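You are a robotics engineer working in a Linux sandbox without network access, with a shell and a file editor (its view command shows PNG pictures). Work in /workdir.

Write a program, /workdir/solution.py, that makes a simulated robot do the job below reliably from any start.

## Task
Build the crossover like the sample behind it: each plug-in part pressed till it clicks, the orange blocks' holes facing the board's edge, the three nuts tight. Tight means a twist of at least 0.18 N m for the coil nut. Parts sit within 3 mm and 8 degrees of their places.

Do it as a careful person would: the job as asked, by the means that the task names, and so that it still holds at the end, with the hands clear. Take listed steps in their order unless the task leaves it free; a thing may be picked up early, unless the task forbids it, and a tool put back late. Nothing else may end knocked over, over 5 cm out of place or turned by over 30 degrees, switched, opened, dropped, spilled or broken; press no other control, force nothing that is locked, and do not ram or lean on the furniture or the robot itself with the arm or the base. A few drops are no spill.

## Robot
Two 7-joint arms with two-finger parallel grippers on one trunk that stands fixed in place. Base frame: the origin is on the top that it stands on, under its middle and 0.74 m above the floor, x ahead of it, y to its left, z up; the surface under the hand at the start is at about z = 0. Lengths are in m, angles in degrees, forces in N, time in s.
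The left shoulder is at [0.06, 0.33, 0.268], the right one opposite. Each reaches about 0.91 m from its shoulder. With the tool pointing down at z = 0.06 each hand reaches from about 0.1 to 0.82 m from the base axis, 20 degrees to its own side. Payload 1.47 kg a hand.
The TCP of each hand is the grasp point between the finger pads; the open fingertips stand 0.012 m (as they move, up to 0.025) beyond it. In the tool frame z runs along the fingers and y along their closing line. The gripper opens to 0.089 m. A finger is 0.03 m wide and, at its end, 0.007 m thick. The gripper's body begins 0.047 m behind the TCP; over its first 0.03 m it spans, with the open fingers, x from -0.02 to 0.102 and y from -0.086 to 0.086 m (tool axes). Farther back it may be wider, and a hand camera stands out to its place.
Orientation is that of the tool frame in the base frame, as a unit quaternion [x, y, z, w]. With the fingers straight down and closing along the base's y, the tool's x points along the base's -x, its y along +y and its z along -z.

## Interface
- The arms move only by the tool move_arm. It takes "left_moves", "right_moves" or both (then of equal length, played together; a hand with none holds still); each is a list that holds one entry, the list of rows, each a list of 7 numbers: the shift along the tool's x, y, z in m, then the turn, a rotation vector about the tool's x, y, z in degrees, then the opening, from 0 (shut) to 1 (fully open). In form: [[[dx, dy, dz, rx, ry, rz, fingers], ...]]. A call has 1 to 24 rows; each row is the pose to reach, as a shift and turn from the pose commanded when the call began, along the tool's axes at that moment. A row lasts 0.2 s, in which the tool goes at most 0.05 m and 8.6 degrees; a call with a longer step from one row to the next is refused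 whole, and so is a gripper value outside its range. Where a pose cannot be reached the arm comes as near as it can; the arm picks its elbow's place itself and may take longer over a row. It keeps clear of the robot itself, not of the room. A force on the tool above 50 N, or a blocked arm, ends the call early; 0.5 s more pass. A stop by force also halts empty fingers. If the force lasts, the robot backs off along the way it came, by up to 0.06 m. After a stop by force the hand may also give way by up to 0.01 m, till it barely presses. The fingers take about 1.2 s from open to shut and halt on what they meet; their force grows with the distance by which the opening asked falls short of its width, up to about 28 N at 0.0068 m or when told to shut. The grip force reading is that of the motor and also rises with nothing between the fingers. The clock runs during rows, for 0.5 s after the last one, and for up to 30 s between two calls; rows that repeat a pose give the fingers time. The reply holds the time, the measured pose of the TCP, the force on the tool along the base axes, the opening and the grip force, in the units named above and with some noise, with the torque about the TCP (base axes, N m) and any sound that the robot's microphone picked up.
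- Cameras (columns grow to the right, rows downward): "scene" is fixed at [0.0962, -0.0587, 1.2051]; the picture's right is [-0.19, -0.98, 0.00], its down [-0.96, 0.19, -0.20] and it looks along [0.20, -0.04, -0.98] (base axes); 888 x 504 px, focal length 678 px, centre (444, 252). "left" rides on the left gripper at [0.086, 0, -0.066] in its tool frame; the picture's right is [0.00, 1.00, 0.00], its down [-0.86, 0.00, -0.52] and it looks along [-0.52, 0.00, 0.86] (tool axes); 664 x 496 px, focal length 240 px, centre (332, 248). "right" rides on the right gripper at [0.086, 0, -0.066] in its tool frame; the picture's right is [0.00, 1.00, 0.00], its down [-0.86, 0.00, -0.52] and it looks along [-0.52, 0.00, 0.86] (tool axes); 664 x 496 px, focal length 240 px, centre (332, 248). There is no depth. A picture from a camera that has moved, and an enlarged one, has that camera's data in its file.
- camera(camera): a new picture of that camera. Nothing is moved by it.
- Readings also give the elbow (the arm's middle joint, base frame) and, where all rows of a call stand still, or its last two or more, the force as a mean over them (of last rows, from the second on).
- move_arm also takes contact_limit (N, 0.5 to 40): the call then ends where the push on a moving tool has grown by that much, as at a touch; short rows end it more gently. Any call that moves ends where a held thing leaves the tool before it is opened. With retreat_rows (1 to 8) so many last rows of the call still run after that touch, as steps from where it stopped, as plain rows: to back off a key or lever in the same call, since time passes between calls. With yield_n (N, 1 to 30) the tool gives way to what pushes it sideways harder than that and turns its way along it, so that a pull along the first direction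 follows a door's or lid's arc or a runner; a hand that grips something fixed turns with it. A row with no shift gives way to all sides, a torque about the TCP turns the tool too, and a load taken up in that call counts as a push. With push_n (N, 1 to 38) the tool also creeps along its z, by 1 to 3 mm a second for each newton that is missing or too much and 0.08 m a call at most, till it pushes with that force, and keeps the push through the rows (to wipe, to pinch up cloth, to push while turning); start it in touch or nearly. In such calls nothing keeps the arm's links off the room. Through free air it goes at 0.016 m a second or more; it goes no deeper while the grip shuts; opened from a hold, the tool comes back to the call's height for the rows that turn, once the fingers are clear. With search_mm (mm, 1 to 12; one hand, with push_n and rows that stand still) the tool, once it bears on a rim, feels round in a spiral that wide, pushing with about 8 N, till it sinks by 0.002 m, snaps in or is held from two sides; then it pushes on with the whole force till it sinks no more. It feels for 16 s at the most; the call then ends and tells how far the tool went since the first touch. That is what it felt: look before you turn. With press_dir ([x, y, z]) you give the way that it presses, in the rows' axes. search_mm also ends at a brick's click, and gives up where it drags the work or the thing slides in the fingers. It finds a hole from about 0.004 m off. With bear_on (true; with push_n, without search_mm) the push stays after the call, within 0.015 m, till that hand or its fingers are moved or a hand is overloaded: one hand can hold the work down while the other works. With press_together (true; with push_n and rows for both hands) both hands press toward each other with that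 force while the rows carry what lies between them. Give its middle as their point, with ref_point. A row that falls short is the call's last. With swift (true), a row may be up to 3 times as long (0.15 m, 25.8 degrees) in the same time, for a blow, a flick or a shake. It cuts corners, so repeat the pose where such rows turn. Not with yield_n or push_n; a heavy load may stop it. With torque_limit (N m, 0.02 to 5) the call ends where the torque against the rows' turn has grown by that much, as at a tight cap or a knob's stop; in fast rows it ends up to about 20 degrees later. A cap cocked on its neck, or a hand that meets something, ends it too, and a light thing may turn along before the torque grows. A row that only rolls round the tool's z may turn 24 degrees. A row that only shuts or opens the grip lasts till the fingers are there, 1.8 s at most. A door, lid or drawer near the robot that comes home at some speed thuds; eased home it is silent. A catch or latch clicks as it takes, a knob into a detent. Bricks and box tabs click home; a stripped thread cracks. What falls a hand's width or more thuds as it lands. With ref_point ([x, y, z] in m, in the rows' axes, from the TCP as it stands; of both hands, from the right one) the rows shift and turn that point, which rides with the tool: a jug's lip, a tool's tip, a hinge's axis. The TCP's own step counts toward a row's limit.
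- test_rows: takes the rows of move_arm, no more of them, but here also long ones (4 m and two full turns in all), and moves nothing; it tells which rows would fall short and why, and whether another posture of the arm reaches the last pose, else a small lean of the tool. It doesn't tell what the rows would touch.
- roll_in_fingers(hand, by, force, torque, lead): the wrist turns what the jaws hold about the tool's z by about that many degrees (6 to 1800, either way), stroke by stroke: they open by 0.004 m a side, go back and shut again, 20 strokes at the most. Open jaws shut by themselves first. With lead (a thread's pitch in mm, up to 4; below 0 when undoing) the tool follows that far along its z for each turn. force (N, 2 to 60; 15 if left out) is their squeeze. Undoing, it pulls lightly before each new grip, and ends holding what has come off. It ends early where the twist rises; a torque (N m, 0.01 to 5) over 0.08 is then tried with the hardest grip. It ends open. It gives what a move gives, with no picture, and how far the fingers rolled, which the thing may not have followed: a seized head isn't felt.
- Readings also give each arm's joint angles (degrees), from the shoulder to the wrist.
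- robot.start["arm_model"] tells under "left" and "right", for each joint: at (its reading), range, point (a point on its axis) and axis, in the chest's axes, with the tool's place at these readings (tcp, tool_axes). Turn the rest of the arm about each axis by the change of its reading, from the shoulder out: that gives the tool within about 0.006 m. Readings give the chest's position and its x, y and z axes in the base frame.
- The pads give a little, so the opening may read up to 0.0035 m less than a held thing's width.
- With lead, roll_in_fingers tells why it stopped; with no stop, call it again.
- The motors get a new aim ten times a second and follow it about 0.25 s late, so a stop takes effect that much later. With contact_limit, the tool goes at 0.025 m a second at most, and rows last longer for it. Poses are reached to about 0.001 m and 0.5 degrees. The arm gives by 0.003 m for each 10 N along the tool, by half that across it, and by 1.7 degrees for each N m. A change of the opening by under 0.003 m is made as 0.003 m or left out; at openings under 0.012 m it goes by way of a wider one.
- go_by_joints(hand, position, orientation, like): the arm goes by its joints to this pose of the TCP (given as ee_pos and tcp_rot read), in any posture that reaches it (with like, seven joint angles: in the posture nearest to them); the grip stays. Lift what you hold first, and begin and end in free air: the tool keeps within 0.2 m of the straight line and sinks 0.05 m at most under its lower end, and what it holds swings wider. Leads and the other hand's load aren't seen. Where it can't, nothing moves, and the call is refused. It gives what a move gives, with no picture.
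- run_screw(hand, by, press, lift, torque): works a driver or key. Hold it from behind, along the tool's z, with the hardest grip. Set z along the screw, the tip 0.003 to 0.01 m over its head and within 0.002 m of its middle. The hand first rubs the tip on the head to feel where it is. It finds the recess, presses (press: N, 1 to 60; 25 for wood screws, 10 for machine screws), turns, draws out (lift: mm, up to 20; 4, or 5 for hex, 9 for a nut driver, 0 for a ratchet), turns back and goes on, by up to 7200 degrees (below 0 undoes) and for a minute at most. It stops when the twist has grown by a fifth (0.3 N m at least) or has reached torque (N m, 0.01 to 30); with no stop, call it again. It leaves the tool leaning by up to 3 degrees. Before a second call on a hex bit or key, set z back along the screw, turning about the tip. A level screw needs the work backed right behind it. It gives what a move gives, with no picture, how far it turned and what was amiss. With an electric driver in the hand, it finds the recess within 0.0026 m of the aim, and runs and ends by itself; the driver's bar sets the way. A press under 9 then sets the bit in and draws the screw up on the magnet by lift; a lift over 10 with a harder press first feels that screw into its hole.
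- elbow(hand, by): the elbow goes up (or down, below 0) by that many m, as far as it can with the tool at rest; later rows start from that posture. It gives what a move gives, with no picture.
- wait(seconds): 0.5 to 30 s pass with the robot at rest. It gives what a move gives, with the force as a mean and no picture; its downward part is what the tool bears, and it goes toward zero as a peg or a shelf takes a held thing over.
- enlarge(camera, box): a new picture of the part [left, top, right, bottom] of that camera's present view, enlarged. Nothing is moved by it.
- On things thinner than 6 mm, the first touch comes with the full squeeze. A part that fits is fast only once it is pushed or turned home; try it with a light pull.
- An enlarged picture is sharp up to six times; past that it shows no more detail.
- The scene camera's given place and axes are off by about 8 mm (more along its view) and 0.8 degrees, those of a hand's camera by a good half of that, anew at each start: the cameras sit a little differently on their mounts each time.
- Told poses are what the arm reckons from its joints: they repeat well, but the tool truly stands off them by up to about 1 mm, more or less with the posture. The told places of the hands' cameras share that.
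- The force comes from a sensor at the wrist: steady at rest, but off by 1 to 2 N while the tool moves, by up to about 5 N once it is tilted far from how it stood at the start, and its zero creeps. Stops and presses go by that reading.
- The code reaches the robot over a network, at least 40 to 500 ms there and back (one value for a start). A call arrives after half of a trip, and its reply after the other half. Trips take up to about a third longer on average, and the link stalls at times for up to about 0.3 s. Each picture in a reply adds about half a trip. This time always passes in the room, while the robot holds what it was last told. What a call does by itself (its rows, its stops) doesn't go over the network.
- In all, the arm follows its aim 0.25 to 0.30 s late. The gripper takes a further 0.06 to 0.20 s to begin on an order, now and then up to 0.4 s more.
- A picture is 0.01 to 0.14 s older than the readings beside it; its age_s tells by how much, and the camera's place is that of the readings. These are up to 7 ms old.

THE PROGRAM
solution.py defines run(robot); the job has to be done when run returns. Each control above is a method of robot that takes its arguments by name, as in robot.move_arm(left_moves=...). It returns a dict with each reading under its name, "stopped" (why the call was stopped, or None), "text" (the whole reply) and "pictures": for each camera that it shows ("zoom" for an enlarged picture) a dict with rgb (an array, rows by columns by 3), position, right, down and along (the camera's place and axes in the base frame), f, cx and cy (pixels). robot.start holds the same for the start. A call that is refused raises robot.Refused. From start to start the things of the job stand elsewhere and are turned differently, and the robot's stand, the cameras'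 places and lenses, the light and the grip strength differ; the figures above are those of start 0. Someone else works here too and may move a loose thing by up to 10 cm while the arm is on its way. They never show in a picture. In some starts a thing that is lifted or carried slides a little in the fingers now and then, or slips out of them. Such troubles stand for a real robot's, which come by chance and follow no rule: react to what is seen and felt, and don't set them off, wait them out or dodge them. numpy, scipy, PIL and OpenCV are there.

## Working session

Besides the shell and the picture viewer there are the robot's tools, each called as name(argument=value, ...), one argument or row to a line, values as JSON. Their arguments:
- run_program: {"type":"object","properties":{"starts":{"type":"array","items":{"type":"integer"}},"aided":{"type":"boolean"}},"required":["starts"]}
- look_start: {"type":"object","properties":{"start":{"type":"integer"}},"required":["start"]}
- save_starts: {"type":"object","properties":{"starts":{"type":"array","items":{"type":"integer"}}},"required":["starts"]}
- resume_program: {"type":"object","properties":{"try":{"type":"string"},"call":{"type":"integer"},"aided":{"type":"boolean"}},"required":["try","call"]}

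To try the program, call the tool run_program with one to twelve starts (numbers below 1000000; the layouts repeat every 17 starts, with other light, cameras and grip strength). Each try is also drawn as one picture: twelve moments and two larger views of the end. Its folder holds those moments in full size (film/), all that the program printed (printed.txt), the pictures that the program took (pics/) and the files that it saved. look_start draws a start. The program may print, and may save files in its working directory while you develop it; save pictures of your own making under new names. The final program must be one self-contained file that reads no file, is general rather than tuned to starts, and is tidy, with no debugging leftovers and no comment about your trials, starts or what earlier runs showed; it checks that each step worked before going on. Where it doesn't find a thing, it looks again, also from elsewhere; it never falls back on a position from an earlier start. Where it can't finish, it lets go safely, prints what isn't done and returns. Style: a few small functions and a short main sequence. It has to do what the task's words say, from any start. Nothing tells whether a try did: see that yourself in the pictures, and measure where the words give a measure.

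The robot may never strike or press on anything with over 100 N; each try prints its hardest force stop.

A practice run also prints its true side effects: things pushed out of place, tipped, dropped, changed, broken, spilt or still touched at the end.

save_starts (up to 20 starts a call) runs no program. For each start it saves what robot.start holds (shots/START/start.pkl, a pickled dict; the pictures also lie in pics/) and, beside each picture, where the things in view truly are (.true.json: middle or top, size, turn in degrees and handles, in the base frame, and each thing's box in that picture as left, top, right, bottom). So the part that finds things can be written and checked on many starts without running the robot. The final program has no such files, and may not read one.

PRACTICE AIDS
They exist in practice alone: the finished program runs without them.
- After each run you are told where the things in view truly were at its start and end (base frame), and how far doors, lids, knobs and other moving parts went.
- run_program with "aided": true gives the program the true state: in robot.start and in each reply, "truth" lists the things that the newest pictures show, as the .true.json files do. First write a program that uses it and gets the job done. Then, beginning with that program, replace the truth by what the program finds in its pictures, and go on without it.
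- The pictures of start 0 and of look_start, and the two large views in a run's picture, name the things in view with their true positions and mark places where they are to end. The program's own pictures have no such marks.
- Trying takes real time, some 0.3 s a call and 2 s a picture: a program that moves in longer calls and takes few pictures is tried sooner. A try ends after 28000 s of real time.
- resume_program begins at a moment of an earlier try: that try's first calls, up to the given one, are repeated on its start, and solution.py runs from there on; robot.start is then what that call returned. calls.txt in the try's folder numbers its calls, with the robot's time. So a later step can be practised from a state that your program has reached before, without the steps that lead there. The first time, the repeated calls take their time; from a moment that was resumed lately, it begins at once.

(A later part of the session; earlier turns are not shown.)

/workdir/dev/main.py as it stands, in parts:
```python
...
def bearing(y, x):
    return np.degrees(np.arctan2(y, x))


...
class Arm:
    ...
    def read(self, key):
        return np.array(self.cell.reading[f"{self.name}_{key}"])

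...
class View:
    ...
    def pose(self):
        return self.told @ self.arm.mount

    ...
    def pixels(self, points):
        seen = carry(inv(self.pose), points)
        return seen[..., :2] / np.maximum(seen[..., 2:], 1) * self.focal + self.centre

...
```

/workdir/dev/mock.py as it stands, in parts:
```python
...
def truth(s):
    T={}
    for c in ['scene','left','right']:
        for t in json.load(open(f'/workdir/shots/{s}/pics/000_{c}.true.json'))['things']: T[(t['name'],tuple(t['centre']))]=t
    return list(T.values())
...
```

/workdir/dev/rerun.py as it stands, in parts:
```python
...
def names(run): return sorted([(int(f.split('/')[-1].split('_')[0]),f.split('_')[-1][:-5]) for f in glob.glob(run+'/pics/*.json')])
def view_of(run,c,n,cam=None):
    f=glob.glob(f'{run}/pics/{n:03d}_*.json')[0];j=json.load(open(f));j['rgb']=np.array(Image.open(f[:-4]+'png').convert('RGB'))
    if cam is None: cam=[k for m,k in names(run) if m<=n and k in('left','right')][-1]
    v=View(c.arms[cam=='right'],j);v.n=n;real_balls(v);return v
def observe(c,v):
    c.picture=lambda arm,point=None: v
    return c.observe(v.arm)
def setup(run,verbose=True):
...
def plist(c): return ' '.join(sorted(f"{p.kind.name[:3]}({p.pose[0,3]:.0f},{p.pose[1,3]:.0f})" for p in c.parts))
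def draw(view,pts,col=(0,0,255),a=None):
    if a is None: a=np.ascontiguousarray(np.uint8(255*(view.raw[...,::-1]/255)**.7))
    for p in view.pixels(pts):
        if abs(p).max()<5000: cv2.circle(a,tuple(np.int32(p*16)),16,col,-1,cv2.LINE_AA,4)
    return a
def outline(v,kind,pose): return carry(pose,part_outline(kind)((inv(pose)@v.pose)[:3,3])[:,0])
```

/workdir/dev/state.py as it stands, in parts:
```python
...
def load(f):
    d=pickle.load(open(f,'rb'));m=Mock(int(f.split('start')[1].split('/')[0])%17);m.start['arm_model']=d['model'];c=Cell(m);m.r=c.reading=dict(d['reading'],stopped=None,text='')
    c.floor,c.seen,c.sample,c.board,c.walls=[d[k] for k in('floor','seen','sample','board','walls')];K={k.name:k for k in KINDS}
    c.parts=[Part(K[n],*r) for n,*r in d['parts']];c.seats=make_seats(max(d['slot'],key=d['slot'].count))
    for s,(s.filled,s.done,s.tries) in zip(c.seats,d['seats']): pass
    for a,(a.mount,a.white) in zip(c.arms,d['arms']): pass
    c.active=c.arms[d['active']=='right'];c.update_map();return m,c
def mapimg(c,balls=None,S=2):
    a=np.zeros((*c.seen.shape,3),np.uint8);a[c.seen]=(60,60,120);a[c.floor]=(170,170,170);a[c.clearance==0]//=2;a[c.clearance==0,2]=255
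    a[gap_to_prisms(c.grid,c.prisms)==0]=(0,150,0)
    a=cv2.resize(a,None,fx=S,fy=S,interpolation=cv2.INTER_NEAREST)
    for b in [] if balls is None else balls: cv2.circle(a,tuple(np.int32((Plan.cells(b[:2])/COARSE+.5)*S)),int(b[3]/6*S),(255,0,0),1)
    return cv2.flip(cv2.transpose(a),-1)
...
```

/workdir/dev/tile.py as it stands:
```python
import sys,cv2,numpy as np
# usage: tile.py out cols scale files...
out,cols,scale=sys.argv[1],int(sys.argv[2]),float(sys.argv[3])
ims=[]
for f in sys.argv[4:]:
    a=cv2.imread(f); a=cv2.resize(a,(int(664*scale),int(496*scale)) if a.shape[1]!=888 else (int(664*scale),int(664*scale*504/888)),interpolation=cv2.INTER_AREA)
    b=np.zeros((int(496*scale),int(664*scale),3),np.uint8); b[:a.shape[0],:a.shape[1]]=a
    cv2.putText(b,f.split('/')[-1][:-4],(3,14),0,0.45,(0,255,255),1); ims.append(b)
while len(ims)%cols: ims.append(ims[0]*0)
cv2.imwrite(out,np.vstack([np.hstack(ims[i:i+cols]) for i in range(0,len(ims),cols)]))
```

View /workdir/view/a.png

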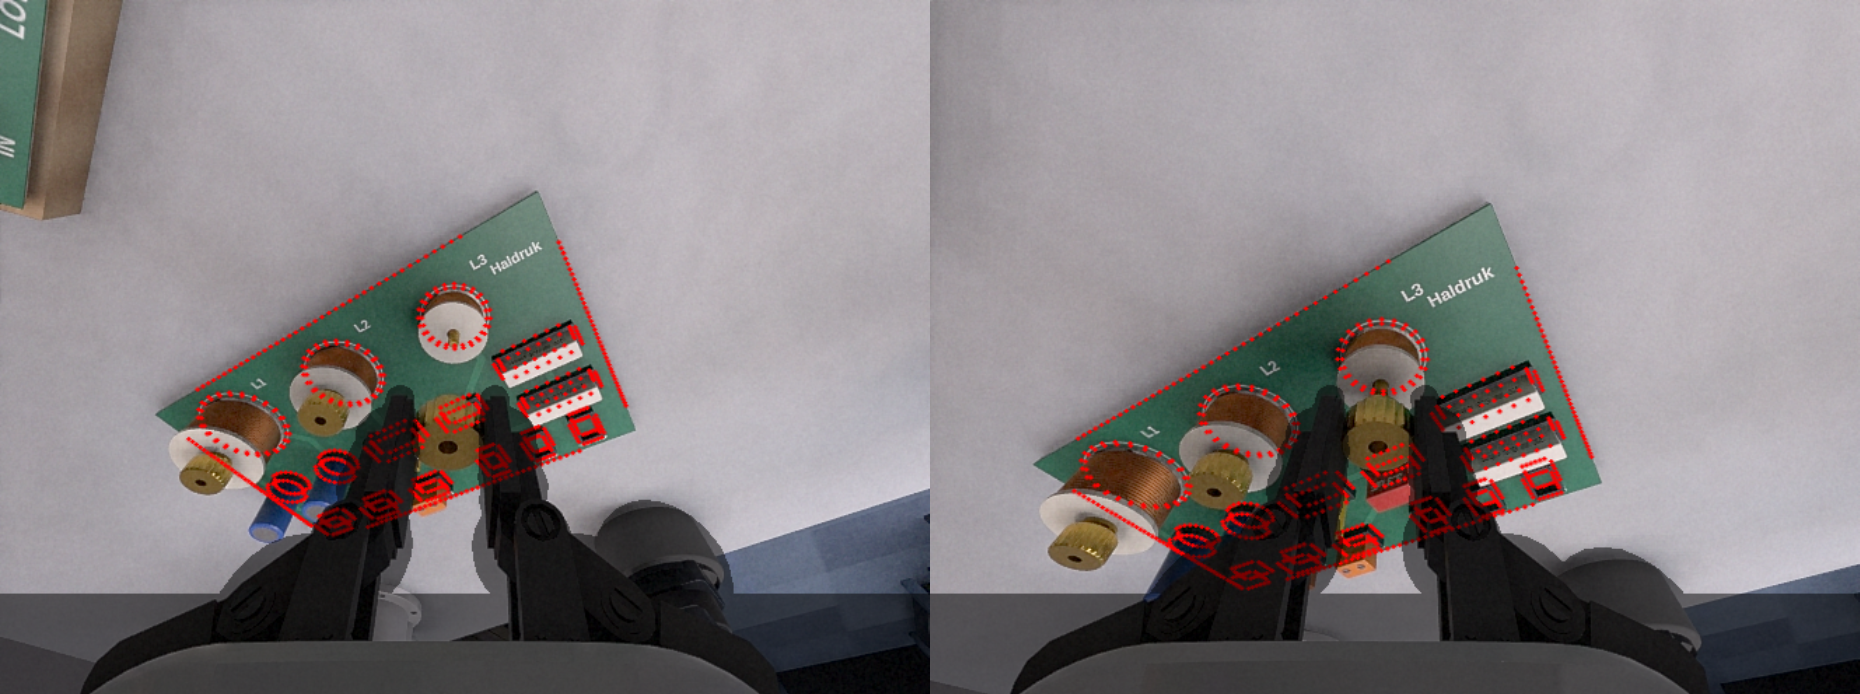

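```bash
cd /workdir; cat > /tmp/t.py <<'E'
import glob,re,numpy as np
out={}
for f in sorted(glob.glob('/workdir/runs/0[34]*/log.txt')):
    kind=None;search=0
    L=open(f).read().split('\n')
    for i,l in enumerate(L):
        if '== fill' in l: kind=l.split('== fill ')[1].split(' [')[0];search=0
        if 'SEARCH' in l: search+=1
        if 'entered' in l:
            z=float(re.findall(r'-?\d+\.?\d*',l.split('entered')[1])[-1]);out.setdefault(kind,[]).append((z,search,f[14:27]))
for k,v in out.items():
    z=np.array([a for a,_,_ in v]);print(k,len(z),np.percentile(z,[0,5,25,50,75,95,100]).round(1),'searched',sum(s>0 for _,s,_ in v))
print(sorted(out['coil nut'])[-12:]);print([x for x in out['coil nut'] if x[1]])
E
python /tmp/t.py; grep -h -B6 -A8 SEARCH runs/0[34]*/log.txt | cut -c1-260 | grep -A6 -B6 'w2[56]\.. .*' | grep -E "SEARCH|held|seat|entered|move_arm" | head -50
```

```text
terminal block 110 [-0.3  0.2  1.   1.4  1.7  2.1  3.5] searched 50
round capacitor 73 [0.4 0.7 1.2 1.5 1.9 2.1 3.7] searched 29
red film capacitor 41 [0.3 0.7 1.2 1.3 1.6 1.9 2.3] searched 17
power resistor 77 [-1.7  0.3  0.9  1.3  1.6  2.2  3.6] searched 43
yellow film capacitor 36 [0.2 1.  1.4 1.6 1.8 2.  2.7] searched 9
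level link 85 [-1.3 -0.9 -0.1  0.3  1.2  2.   3.3] searched 34
medium coil 36 [-1.8 -0.8 -0.3  0.   0.3  1.   1.4] searched 4
large coil 36 [-1.6 -1.4 -0.5 -0.2  0.   0.4  3.5] searched 1
small coil 36 [-1.6 -1.2 -0.5 -0.2  0.   0.2  0.3] searched 1
coil nut 107 [2.6 3.9 5.2 5.8 6.4 7.1 8. ] searched 23
[(6.9, 0, '036_start108/'), (6.9, 0, '036_start109/'), (6.9, 0, '036_start110/'), (6.9, 0, '045_start335/'), (7.0, 0, '045_start399/'), (7.1, 0, '036_start115/'), (7.1, 0, '036_start118/'), (7.1, 0, '045_start328/'), (7.3, 0, '045_start336/'), (7.8, 1, '045_start393/'), (7.9, 0, '045_start391/'), (8.0, 0, '045_start339/')]
[(4.9, 1, '033_start44/l'), (5.8, 1, '033_start51/l'), (4.6, 1, '033_start51/l'), (4.0, 1, '033_start81/l'), (5.1, 1, '033_start84/l'), (5.4, 1, '033_start84/l'), (5.8, 1, '033_start97/l'), (4.5, 1, '033_start97/l'), (2.9, 1, '033_start97/l'), (4.3, 1, '033_start99/l'), (4.4, 1, '033_start99/l'), (5.6, 1, '033_start99/l'), (5.2, 1, '036_start105/'), (4.2, 1, '036_start110/'), (5.3, 1, '036_start111/'), (5.7, 1, '036_start112/'), (3.9, 1, '045_start320/'), (2.6, 1, '045_start335/'), (3.7, 1, '045_start336/'), (4.4, 1, '045_start339/'), (7.8, 1, '045_start393/'), (4.6, 1, '045_start418/'), (4.9, 1, '045_start418/')]
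[442 828s 565r]   held [-0.4 -1.1 21.1] d [-0.4 -1.1  0. ] yaw -0.1 score 0.69 w 26.7 [('film capa', array([ 1.7, -0.6,  0.6]), -2.0, 0)]
[446 834s 570r]   seat [255.3 -23.9  22.2] x94.5 top[0. 0. 1.] score 0.78
[448 836s 571r]   held [-0.4 -0.5 21.1] d [-0.   0.6  0. ] yaw 0.1 score 0.82 w 26.7 [('film capa', array([ 0.6, -0.7, -0.6]), -85.0, 0)]
[451 840s 575r]   seat [255.6 -24.   21.8] x94.5 top[0. 0. 1.] score 0.72
[453 844s 577r]    . move_arm right 8 [256.1 -23.9  48.9] F [-0.3, 0.0, -0.2] w26.7 j7 53 ['stopped in row 4 (right hand): touch']
[454 853s 584r]    . move_arm right SEARCH [256.9 -25.1  44.5] F [0.2, 0.9, 1.1] w26.7 j7 51 ['the right tool went since the first touch: [0.0008, -0.0012, -0.0042]', 'stopped in row 3 (right hand): it sank and bears again, or is held from two sides; the comma
[455 854s 585r]    . move_arm right 8 [256.7 -25.2  44.5] F [-0.2, 0.2, 1.0] w26.7 j7 52 ['stopped in row 3 (right hand): touch']
[455 854s 585r]   entered [ 0.  -0.   1.4]
[456 857s 587r]    . move_arm right 22 [256.4 -24.9  43.3] F [0.5, 1.4, -2.8] w26.7 j7 52 ['heard: snap', 'stopped in row 9 (right hand): touch']
[194 327s 256r]   held [-1.6  0.6 22.2] d [-1.6  0.6 -0. ] yaw -0.0 score 0.86 w 47.9 [('power res', array([ 0.5, -0.9,  0.8]), 175.0, 0)]
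[198 333s 263r]   seat [ 259.9 -162.2   19.1] x-89.5 top[0. 0. 1.] score 0.70
[216 402s 313r]   held [ 0.2  0.4 21.1] d [ 0.2  0.4 -0. ] yaw 0.7 score 0.60 w 26.8 [('film capa', array([-0.5,  0.3,  0. ]), 150.0, 0)]
[220 407s 318r]   seat [256.  -24.9  21.9] x94.2 top[0. 0. 1.] score 0.81
[222 409s 320r]   held [ 0.2  0.2 21.2] d [-0.  -0.1  0.1] yaw -0.1 score 0.69 w 26.8 [('film capa', array([-0.5, -0.2, -0.1]), 94.0, 0)]
[225 414s 324r]   seat [255.8 -24.8  22. ] x94.3 top[0. 0. 1.] score 0.79
[227 417s 326r]    . move_arm left 8 [255.  -25.1  48.9] F [0.1, -0.3, -0.4] w26.8 j7 -118 ['stopped in row 5 (left hand): touch']
[228 424s 332r]    . move_arm left SEARCH [256.2 -24.6  46. ] F [-0.5, -0.8, -0.3] w26.8 j7 -119 ['the left tool went since the first touch: [0.0007, 0.0009, 0.0003]', 'stopped in row 3 (left hand): it sank and bears again, or is held from two sides; the comma
[229 426s 333r]    . move_arm left 8 [256.1 -24.9  45.9] F [-0.5, -0.5, 0.5] w26.8 j7 -118 ['stopped in row 3 (left hand): touch']
[229 426s 333r]   entered [ 0.  -0.2  1.5]
[230 428s 335r]    . move_arm left 22 [255.5 -25.   44.4] F [0.1, -1.8, -2.5] w26.8 j7 -118 ['heard: snap', 'stopped in row 8 (left hand): touch']
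[276 522s 373r]   held [-0.4  0.  22.2] d [-0.4  0.   0. ] yaw 0.0 score 0.78 w 48.0 [('power res', array([0.8, 0.8, 0.7]), 118.0, 0)]
[280 528s 378r]   seat [ 258.5 -163.4   18.9] x91.1 top[0. 0. 1.] score 0.78
[146 282s 201r]   held [-0.4 -0.3 21.1] d [-0.4 -0.3 -0. ] yaw -0.6 score 0.73 w 26.7 [('film capa', array([ 0.6, -0.1,  0.8]), 11.0, 0)]
[150 288s 206r]   seat [255.3 -24.   22.2] x-85.5 top[0. 0. 1.] score 0.78
[152 290s 208r]   held [-0.4 -0.4 21.1] d [ 0.  -0.1  0. ] yaw 0.6 score 0.77 w 26.7 [('film capa', array([ 0.4, -0.4,  0.5]), -85.0, 0)]
[155 295s 211r]   seat [255.6 -24.   21.9] x-85.5 top[0. 0. 1.] score 0.72
[157 298s 213r]    . move_arm right 8 [256.  -24.5  47.7] F [-0.1, -0.2, -0.4] w26.7 j7 53 ['stopped in row 5 (right hand): touch']
[158 306s 219r]    . move_arm right SEARCH [256.9 -25.4  44.3] F [-0.5, -0.1, 0.6] w26.7 j7 51 ['the right tool went since the first touch: [0.0004, -0.0009, 0.0003]', 'stopped in row 3 (right hand): it sank and bears again, or is held from two sides; the comm
[159 307s 220r]    . move_arm right 8 [256.8 -25.2  44.2] F [0.2, 0.1, 0.9] w26.7 j7 52 ['stopped in row 3 (right hand): touch']
[159 307s 220r]   entered [-0.1  0.   1.1]
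[160 310s 222r]    . move_arm right 22 [256.2 -24.9  43. ] F [-0.4, 0.0, 0.5] w26.7 j7 53 ['heard: snap', 'stopped in row 9 (right hand): touch']
[242 406s 299r]   held [-0.1  0.6 24.2] d [-0.1  0.6 -0. ] yaw -0.0 score 0.75 w 11.9 [('power res', array([-0.3, -1.1,  1. ]), 178.0, 0)]
[246 412s 304r]   seat [ 274.2 -144.5   18.9] x-89.7 top[0. 0. 1.] score 0.72
[957 1631s 1461r]   held [-1.3  0.2 21.2] d [-1.3  0.2 -0. ] yaw -4.0 score 0.66 w 26.0 [('coil nut', array([ 2.2, -0. ,  0.9]), 41.0, 0)]
[961 1636s 1466r]   seat [253.   21.   45.2] x68.1 top[0. 0. 1.] score 0.79
[963 1637s 1467r]   held [-1.3  0.2 21.4] d [0.  0.  0.3] yaw 0.2 score 0.77 w 26.0 [('coil nut', array([ 1.6, -0.4,  0.8]), -48.0, 0)]
[966 1641s 1471r]   seat [252.7  21.6  45. ] x68.0 top[0. 0. 1.] score 0.77
[968 1644s 1474r]    . move_arm left 8 [253.3  21.3  76. ] F [-0.1, 1.0, -0.8] w25.6 j7 10 ['stopped in row 5 (left hand): touch']
[969 1661s 1503r]    . move_arm left SEARCH [253.   22.4  72.1] F [0.7, -2.4, 0.5] w25.2 j7 9 ['the left tool went since the first touch: [-0.0005, 0.001, -0.0008]']
[970 1662s 1505r]    . move_arm left 8 [253.1  22.3  72.5] F [0.9, -2.2, -0.6] w25.2 j7 9 ['stopped in row 3 (left hand): touch']
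[970 1662s 1505r]   entered [ 0.1 -0.1  4.9]
[516 846s 699r]   held [ 1.6  0.8 12.7] d [ 1.6  0.8 -0. ] yaw 21.0 score 0.52 w 25.0 [('round cap', array([-0.8,  1.8, -0.2]), -6.0, 0)]
[520 852s 704r]   seat [241.1 -51.7  30.6] x-29.3 top[0. 0. 1.] score 0.69
[522 853s 706r]   held [ 1.6  1.3 12.5] d [-0.   0.5 -0.2] yaw -9.6 score 0.57 w 25.0 [('round cap', array([-1.8,  1.2, -0.3]), 66.0, 0)]
[525 858s 710r]   seat [241.5 -51.6  30.2] x-29.3 top[0. 0. 1.] score 0.57
[527 860s 712r]    . move_arm right 8 [240.  -49.6  49.2] F [0.1, 0.4, 0.5] w25.0 j7 67 ['stopped in row 5 (right hand): touch']
[528 870s 720r]    . move_arm right SEARCH [239.3 -51.7  44.8] F [0.4, 0.4, 1.6] w25.0 j7 68 ['the right tool went since the first touch: [-0.0007, -0.0025, -0.0045]', 'stopped in row 3 (right hand): it sank and bears again, or is held from two sides; the comm
[529 871s 721r]    . move_arm right 8 [239.6 -51.3  44.8] F [0.3, 0.0, 1.7] w25.0 j7 67 ['stopped in row 3 (right hand): touch']
[529 871s 721r]   entered [0.2 0.4 2.3]
[530 874s 723r]    . move_arm right 22 [240.  -51.6  43.5] F [0.8, 0.6, 0.6] w25.0 j7 67 ['heard: snap', 'stopped in row 9 (right hand): touch']
```

```bash
cd /workdir; grep -h "tightened False" runs/*/log.txt | wc -l; cat > /tmp/t.py <<'E'
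import sys;sys.path.insert(0,'/workdir/dev')
from rerun import *
run='/workdir/runs/046_start516';c=setup(run);print(plist(c),c.walls,c.sample[:2,3],bearing(c.sample[1,0],c.sample[0,0]),len(c.sample_sightings))
old=''
for i,(n,k) in enumerate(c.N):
    if n<=c.upto or k=='zoom': continue
    v=view_of(run,c,n,k)
    if v.eye[2]<100: continue
    observe(c,v)
    now=[f"{p.kind.name[:3]}({p.pose[0,3]:.0f},{p.pose[1,3]:.0f},{p.pose[2,3]:.0f})" for p in c.parts if norm(p.pose[:2,3]-[603,138])<90]
    if now!=old: print(n,now,v.eye.round(),c.walls)
    old=now
cv2.imwrite('view/a.png',mapimg(c,S=3));pickle.dump(dict(floor=c.floor,seen=c.seen,sample=c.sample,board=c.board,walls=c.walls,parts=[(p.kind.name,p.pose,p.distance,p.tries) for p in c.parts],arms=[(a.mount,a.white) for a in c.arms]),open('/tmp/516.pkl','wb'))
print(plist(c));print(c.N[-60:])
E
time python /tmp/t.py
```

```text
0
calibrated left 23 [-0.4  4.5  0.2 -0.1 -0.2 -0.1] [118.9 131.1 143.7]
calibrated right 81 [-0.1  1.7  1.3 -0.2 -0.5 -0.1] [103.3 108.5 117.6]
coi(332,98) coi(349,271) coi(416,-303) coi(502,145) lar(605,138) lev(318,-428) med(335,177) pow(204,-453) pow(229,152) pow(233,140) pow(364,-531) pow(371,-539) pow(572,404) red(506,-385) rou(234,-258) rou(372,-251) sma(79,206) ter(307,-261) ter(346,-348) ter(407,-393) yel(440,-302) [670.  540.  740.4] [493.8 -89.8] -88.11394408742876 5
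122 ['lar(605,138,16)'] [ 541. -322.  186.] [670.  540.  740.9]
838 ['lar(605,137,16)'] [492. 316. 289.] [670. 540. 741.]
850 ['lar(605,139,16)'] [407.  85. 218.] [670. 540. 741.]
1021 ['lar(604,139,16)'] [401.  94. 217.] [670. 540. 741.]
1032 ['lar(605,139,16)'] [400.  94. 218.] [670. 540. 741.]
1037 ['lar(604,139,16)'] [404.  82. 217.] [670. 540. 741.]
coi(329,94) coi(349,270) lar(604,139) med(332,183) pow(357,-281) pow(372,-538) pow(572,404) sma(79,206)
[(788, 'zoom'), (791, 'left'), (798, 'left'), (800, 'zoom'), (805, 'zoom'), (809, 'zoom'), (815, 'left'), (817, 'zoom'), (820, 'left'), (833, 'left'), (835, 'zoom'), (838, 'left'), (841, 'left'), (843, 'zoom'), (850, 'left'), (852, 'zoom'), (858, 'left'), (860, 'zoom'), (864, 'zoom'), (868, 'zoom'), (878, 'left'), (880, 'zoom'), (883, 'left'), (923, 'left'), (926, 'zoom'), (930, 'zoom'), (934, 'zoom'), (938, 'left'), (940, 'zoom'), (943, 'left'), (984, 'left'), (986, 'zoom'), (994, 'left'), (996, 'zoom'), (1004, 'left'), (1006, 'zoom'), (1013, 'left'), (1015, 'zoom'), (1021, 'right'), (1023, 'zoom'), (1026, 'right'), (1029, 'zoom'), (1032, 'right'), (1034, 'zoom'), (1037, 'right'), (1039, 'zoom'), (1042, 'right'), (1044, 'zoom'), (1047, 'right'), (1049, 'zoom'), (1052, 'right'), (1054, 'zoom'), (1057, 'right'), (1059, 'zoom'), (1062, 'right'), (1064, 'zoom'), (1067, 'right'), (1069, 'zoom'), (1072, 'right'), (1074, 'zoom')]
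real	0m51.376s
user	0m52.332s
sys	0m1.725s
```

View /workdir/view/a.png

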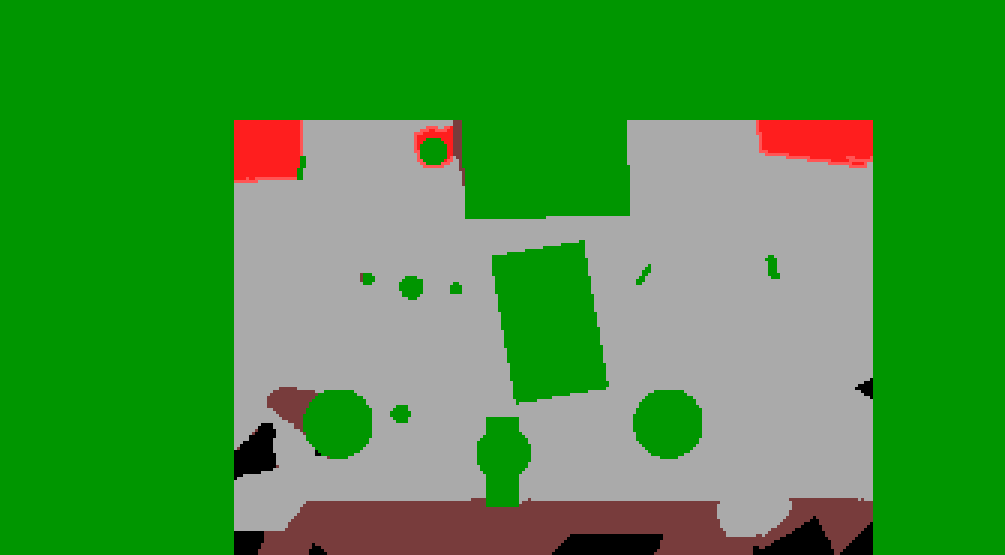

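```bash
cd /workdir; cat > dev/phantoms.py <<'E'
"""Lists the parts that a replayed run adds after its survey, and crops them."""
import sys;sys.path.insert(0,'/workdir/dev')
from rerun import *
def one(s):
    run=glob.glob(f'/workdir/runs/{s}')[0];c=setup(run,False);crops=[];T=truth(int(run.split('start')[1])%17);maps=[mapimg(c)]
    old=list(c.parts)
    for n,k in c.N:
        if n<=c.upto or k=='zoom': continue
        v=view_of(run,c,n,k)
        if v.eye[2]<100: continue
        c.sought=RESISTOR if len(sys.argv)>2 and n>int(sys.argv[2]) else None
        observe(c,v)
        for p in c.parts:
            if p not in old and p.kind.colour in('white','coil'):
                a=draw(v,outline(v,p.kind,p.pose)[::3]);x,y=np.int32(v.pixels(p.pose[None,:3,3])[0])
                a=cv2.copyMakeBorder(a,60,60,60,60,0)[y:y+120,x:x+120];a=cv2.resize(a,(200,200))
                cv2.putText(a,f"{n} {p.kind.name[:3]} {p.pose[0,3]:.0f},{p.pose[1,3]:.0f} d{p.distance:.0f}",(2,12),0,0.42,(0,255,255),1);crops.append(a)
        old=list(c.parts)
    while len(crops)%9: crops.append(crops[0]*0)
    cv2.imwrite('view/a.png',np.vstack([np.hstack(crops[i:i+9]) for i in range(0,len(crops),9)]));cv2.imwrite('view/b.png',np.hstack([maps[0],mapimg(c)]))
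one(sys.argv[1])
E
time python dev/phantoms.py 046_start513 300
```

```text
real	0m54.936s
user	0m56.170s
sys	0m2.471s
```

View /workdir/view/a.png

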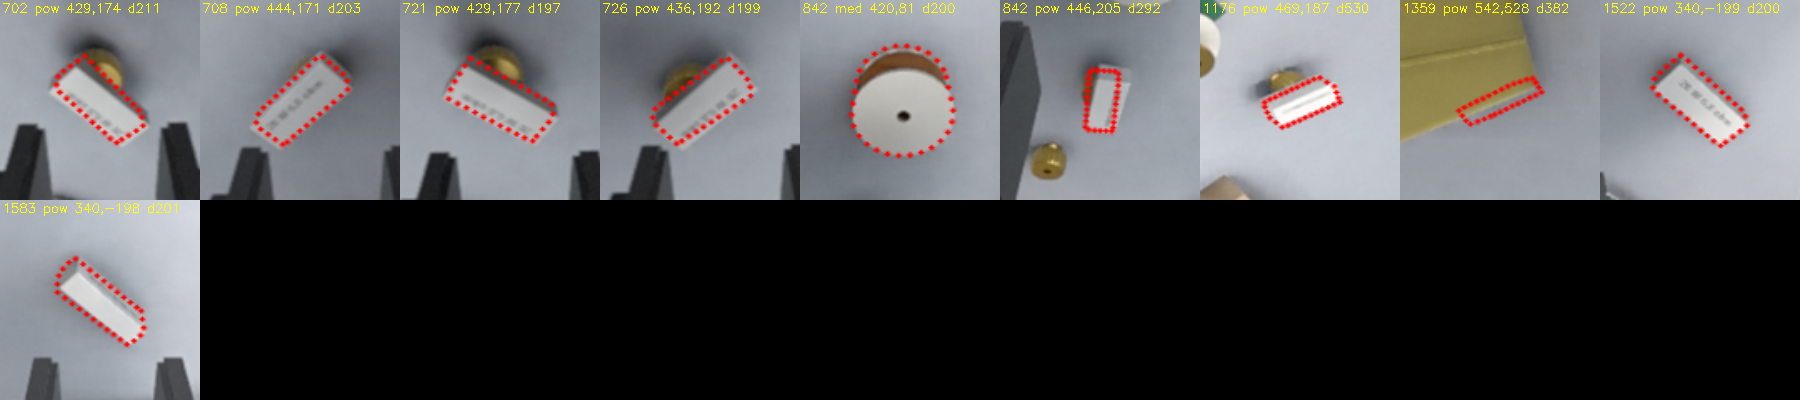

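```bash
cd /workdir; time python dev/phantoms.py 046_start510 300; cp view/a.png view/c.png; cat > /tmp/t.py <<'E'
import sys;sys.path.insert(0,'/workdir/dev')
from rerun import *
run='/workdir/runs/046_start510';c=setup(run);print(plist(c))
for n,k in c.N:
    if n<=c.upto: continue
    j=json.load(open(f'{run}/pics/{n:03d}_{k}.json'));e=np.array(j['position'])*1e3;a=np.array(j['along']);p=e-a*e[2]/a[2]
    if norm(p[:2]-[130,-375])<110: print(n,k,e.round(),p.round())
E
python /tmp/t.py | head -50
```

```text
calibrated left 22 [-0.3 -0.3 -6.2 -0.6 -0.1 -0. ] [133.4 133.5 139.3]
calibrated right 70 [-3.8  1.5  3.1 -0.3 -0.1 -0. ] [144.  142.5 150.7]
coi(273,155) coi(377,69) coi(403,269) coi(559,-580) lar(109,-124) lev(351,-584) med(174,107) pow(153,-378) pow(429,182) red(423,-497) rou(338,-520) rou(52,-438) sma(166,264) ter(101,-247) ter(281,-330) ter(295,-366) yel(371,-348)
289 left [ 294. -342.  144.] [ 150. -381.    0.]
291 zoom [ 294. -342.  144.] [ 150. -381.    0.]
303 zoom [ 164. -385.  203.] [ 121. -360.    0.]
395 right [  58. -449.  213.] [  52. -436.    0.]
397 zoom [  58. -449.  213.] [  52. -436.    0.]
400 right [  45. -447.  212.] [  54. -436.    0.]
403 zoom [  45. -447.  212.] [  54. -436.    0.]
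406 right [ 153. -621.  213.] [  47. -426.    0.]
408 zoom [ 153. -621.  213.] [  47. -426.    0.]
412 zoom [  53. -436.  202.] [  67. -388.   -0.]
829 right [ 290. -113.  208.] [ 138. -266.   -0.]
1095 left [ 315. -274.  256.] [ 160. -275.    0.]
1200 right [ 100. -657.  207.] [ 100. -439.   -0.]
1224 right [ 277. -116.  207.] [ 124. -268.   -0.]
1335 right [ 272. -589.  208.] [ 119. -435.    0.]
1598 right [ 256. -597.  208.] [ 104. -444.   -0.]
1624 right [  87. -642.  208.] [  86. -426.    0.]
1706 right [ 251. -552.  257.] [ 141. -444.    0.]
1763 right [ 267. -506.  225.] [  86. -360.   -0.]
1765 zoom [ 267. -506.  225.] [  86. -360.   -0.]
1775 left [ 290. -276.  224.] [  87. -386.    0.]
1788 right [ 249. -581.  257.] [ 139. -472.    0.]
1851 left [ 306. -297.  224.] [  89. -381.    0.]
1853 zoom [ 306. -297.  224.] [  89. -381.    0.]
1861 right [ 185. -567.  224.] [ 100. -348.    0.]
1863 zoom [ 185. -567.  224.] [ 100. -348.    0.]
1866 right [ 255. -551.  257.] [ 146. -442.    0.]
real	1m22.896s
user	1m24.644s
sys	0m3.466s
```

View /workdir/view/c.png

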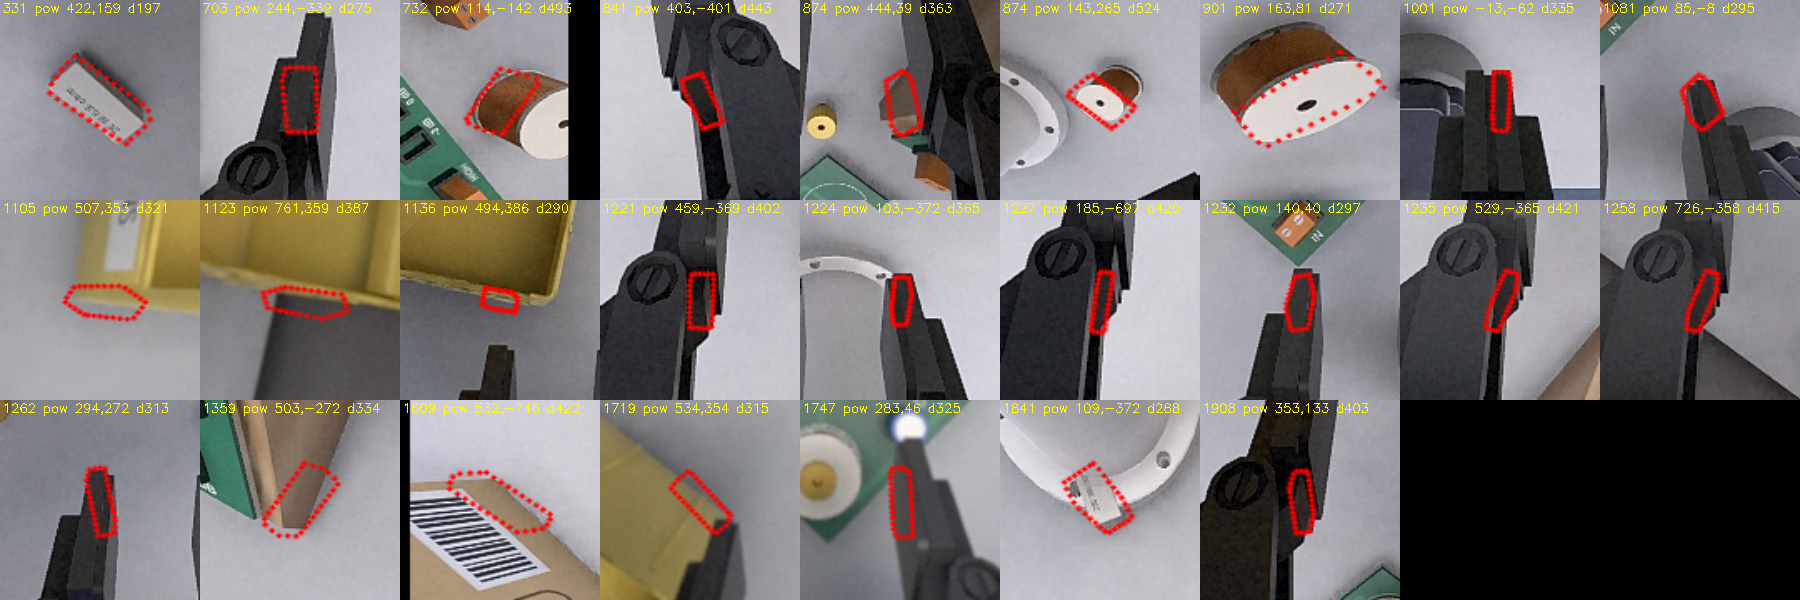

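```bash
cd /workdir; P=runs/046_start510/pics; ls $P | grep png | sort -V | awk -F_ '$1>=280 && $1<=335' | tr '\n' ' '; sed -n 262,300p runs/046_start510/calls.txt | awk '{printf "%s %s %s | ", $1,$2,$4} END{print ""}'; python dev/tile.py view/a.png 3 0.9 $P/289_left.png $P/291_zoom.png $P/303_zoom.png $P/1765_zoom.png $P/1853_zoom.png $P/1863_zoom.png
```

```text
289_left.png 291_zoom.png 303_zoom.png 314_right.png 316_zoom.png 320_zoom.png 331_right.png 333_zoom.png 262 392.5 move_arm | 263 394.7 go_by_joints | 264 396.8 go_by_joints | 265 397.8 wait | 266 397.9 enlarge | 267 401.2 move_arm | 268 402.7 move_arm | 269 404.3 move_arm | 270 405.5 move_arm | 271 408.8 go_by_joints | 272 410.5 go_by_joints | 273 412.2 go_by_joints | 274 413.8 go_by_joints | 275 414.9 wait | 276 414.9 camera | 277 416.4 wait | 278 416.4 enlarge | 279 420.0 move_arm | 280 421.7 go_by_joints | 281 422.8 wait | 282 422.8 enlarge | 283 426.1 move_arm | 284 427.6 move_arm | 285 429.0 move_arm | 286 430.7 go_by_joints | 287 433.9 move_arm | 288 435.3 move_arm | 289 436.6 move_arm | 290 438.4 go_by_joints | 291 439.5 wait | 292 439.5 camera | 293 441.0 wait | 294 441.0 enlarge | 295 442.8 move_arm | 296 445.3 go_by_joints | 297 446.9 go_by_joints | 298 448.0 go_by_joints | 299 449.2 go_by_joints | 300 450.3 wait | 
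```

View /workdir/view/a.png

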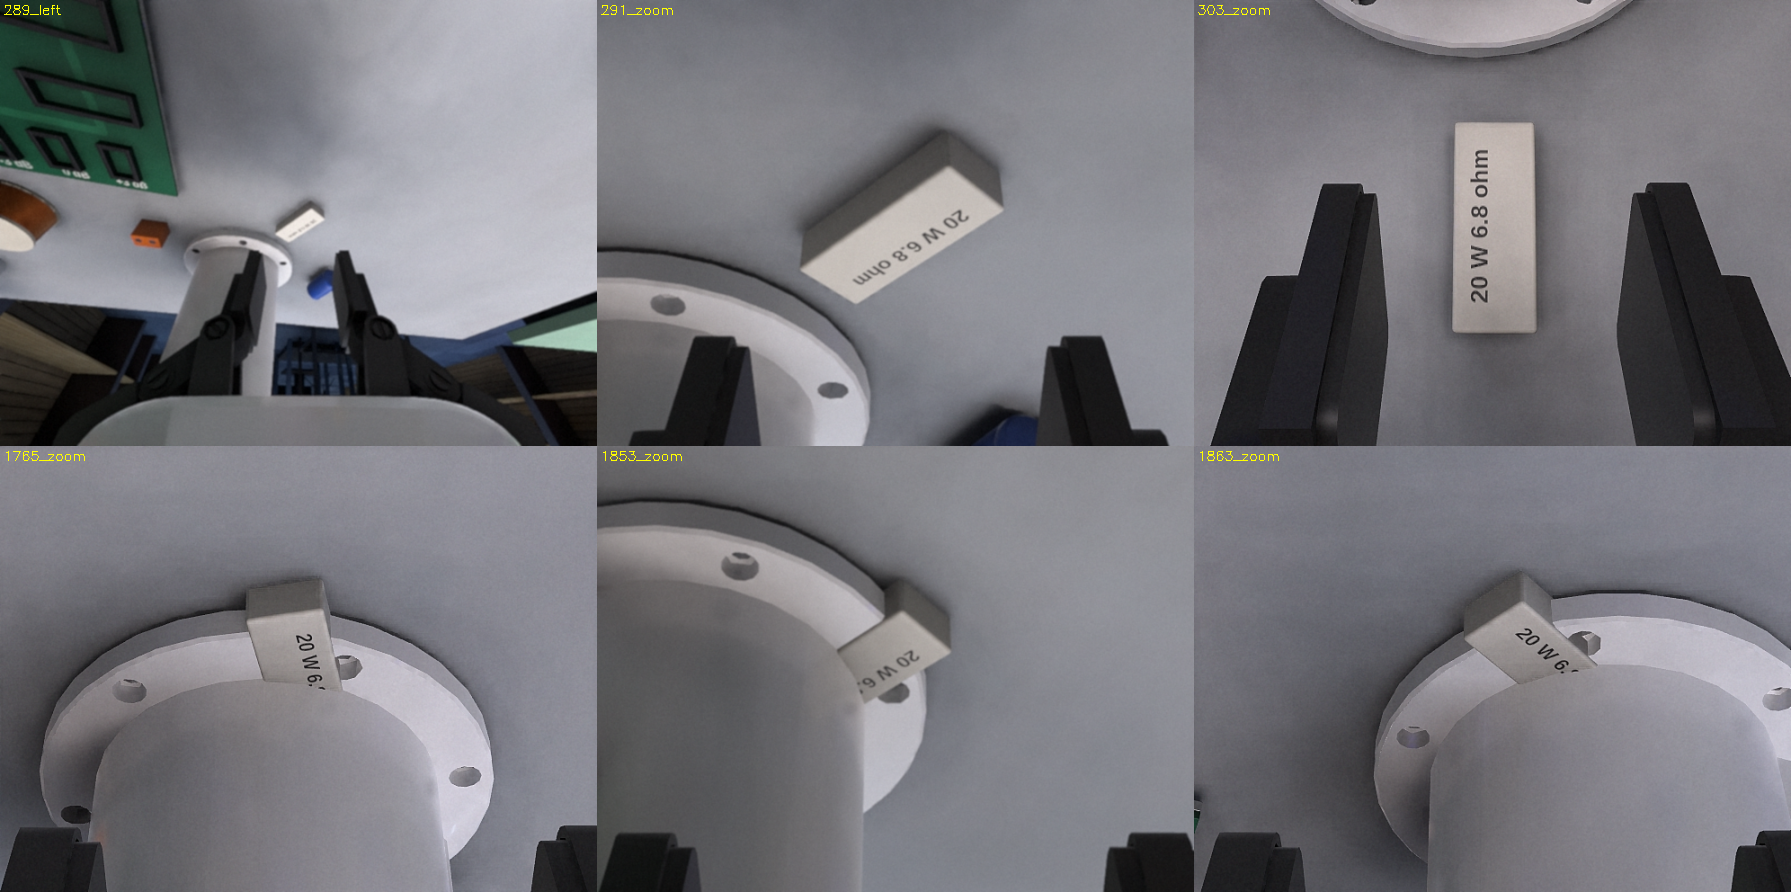

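```bash
cd /workdir; cat > /tmp/t.py <<'E'
import sys;sys.path.insert(0,'/workdir/dev')
from rerun import *
run='/workdir/runs/046_start513';out=[]
for n,k in names(run):
    j=json.load(open(f'{run}/pics/{n:03d}_{k}.json'));e=np.array(j['position'])*1e3;a=np.array(j['along']);p=e-a*e[2]/a[2]
    if k=='zoom' and norm(p[:2]-[435,180])<120: out.append(f'{run}/pics/{n:03d}_{k}.png')
print(' '.join(out))
E
F=$(python /tmp/t.py); echo $F | wc -w; python dev/tile.py view/a.png 8 0.34 $F
```

```text
63
```

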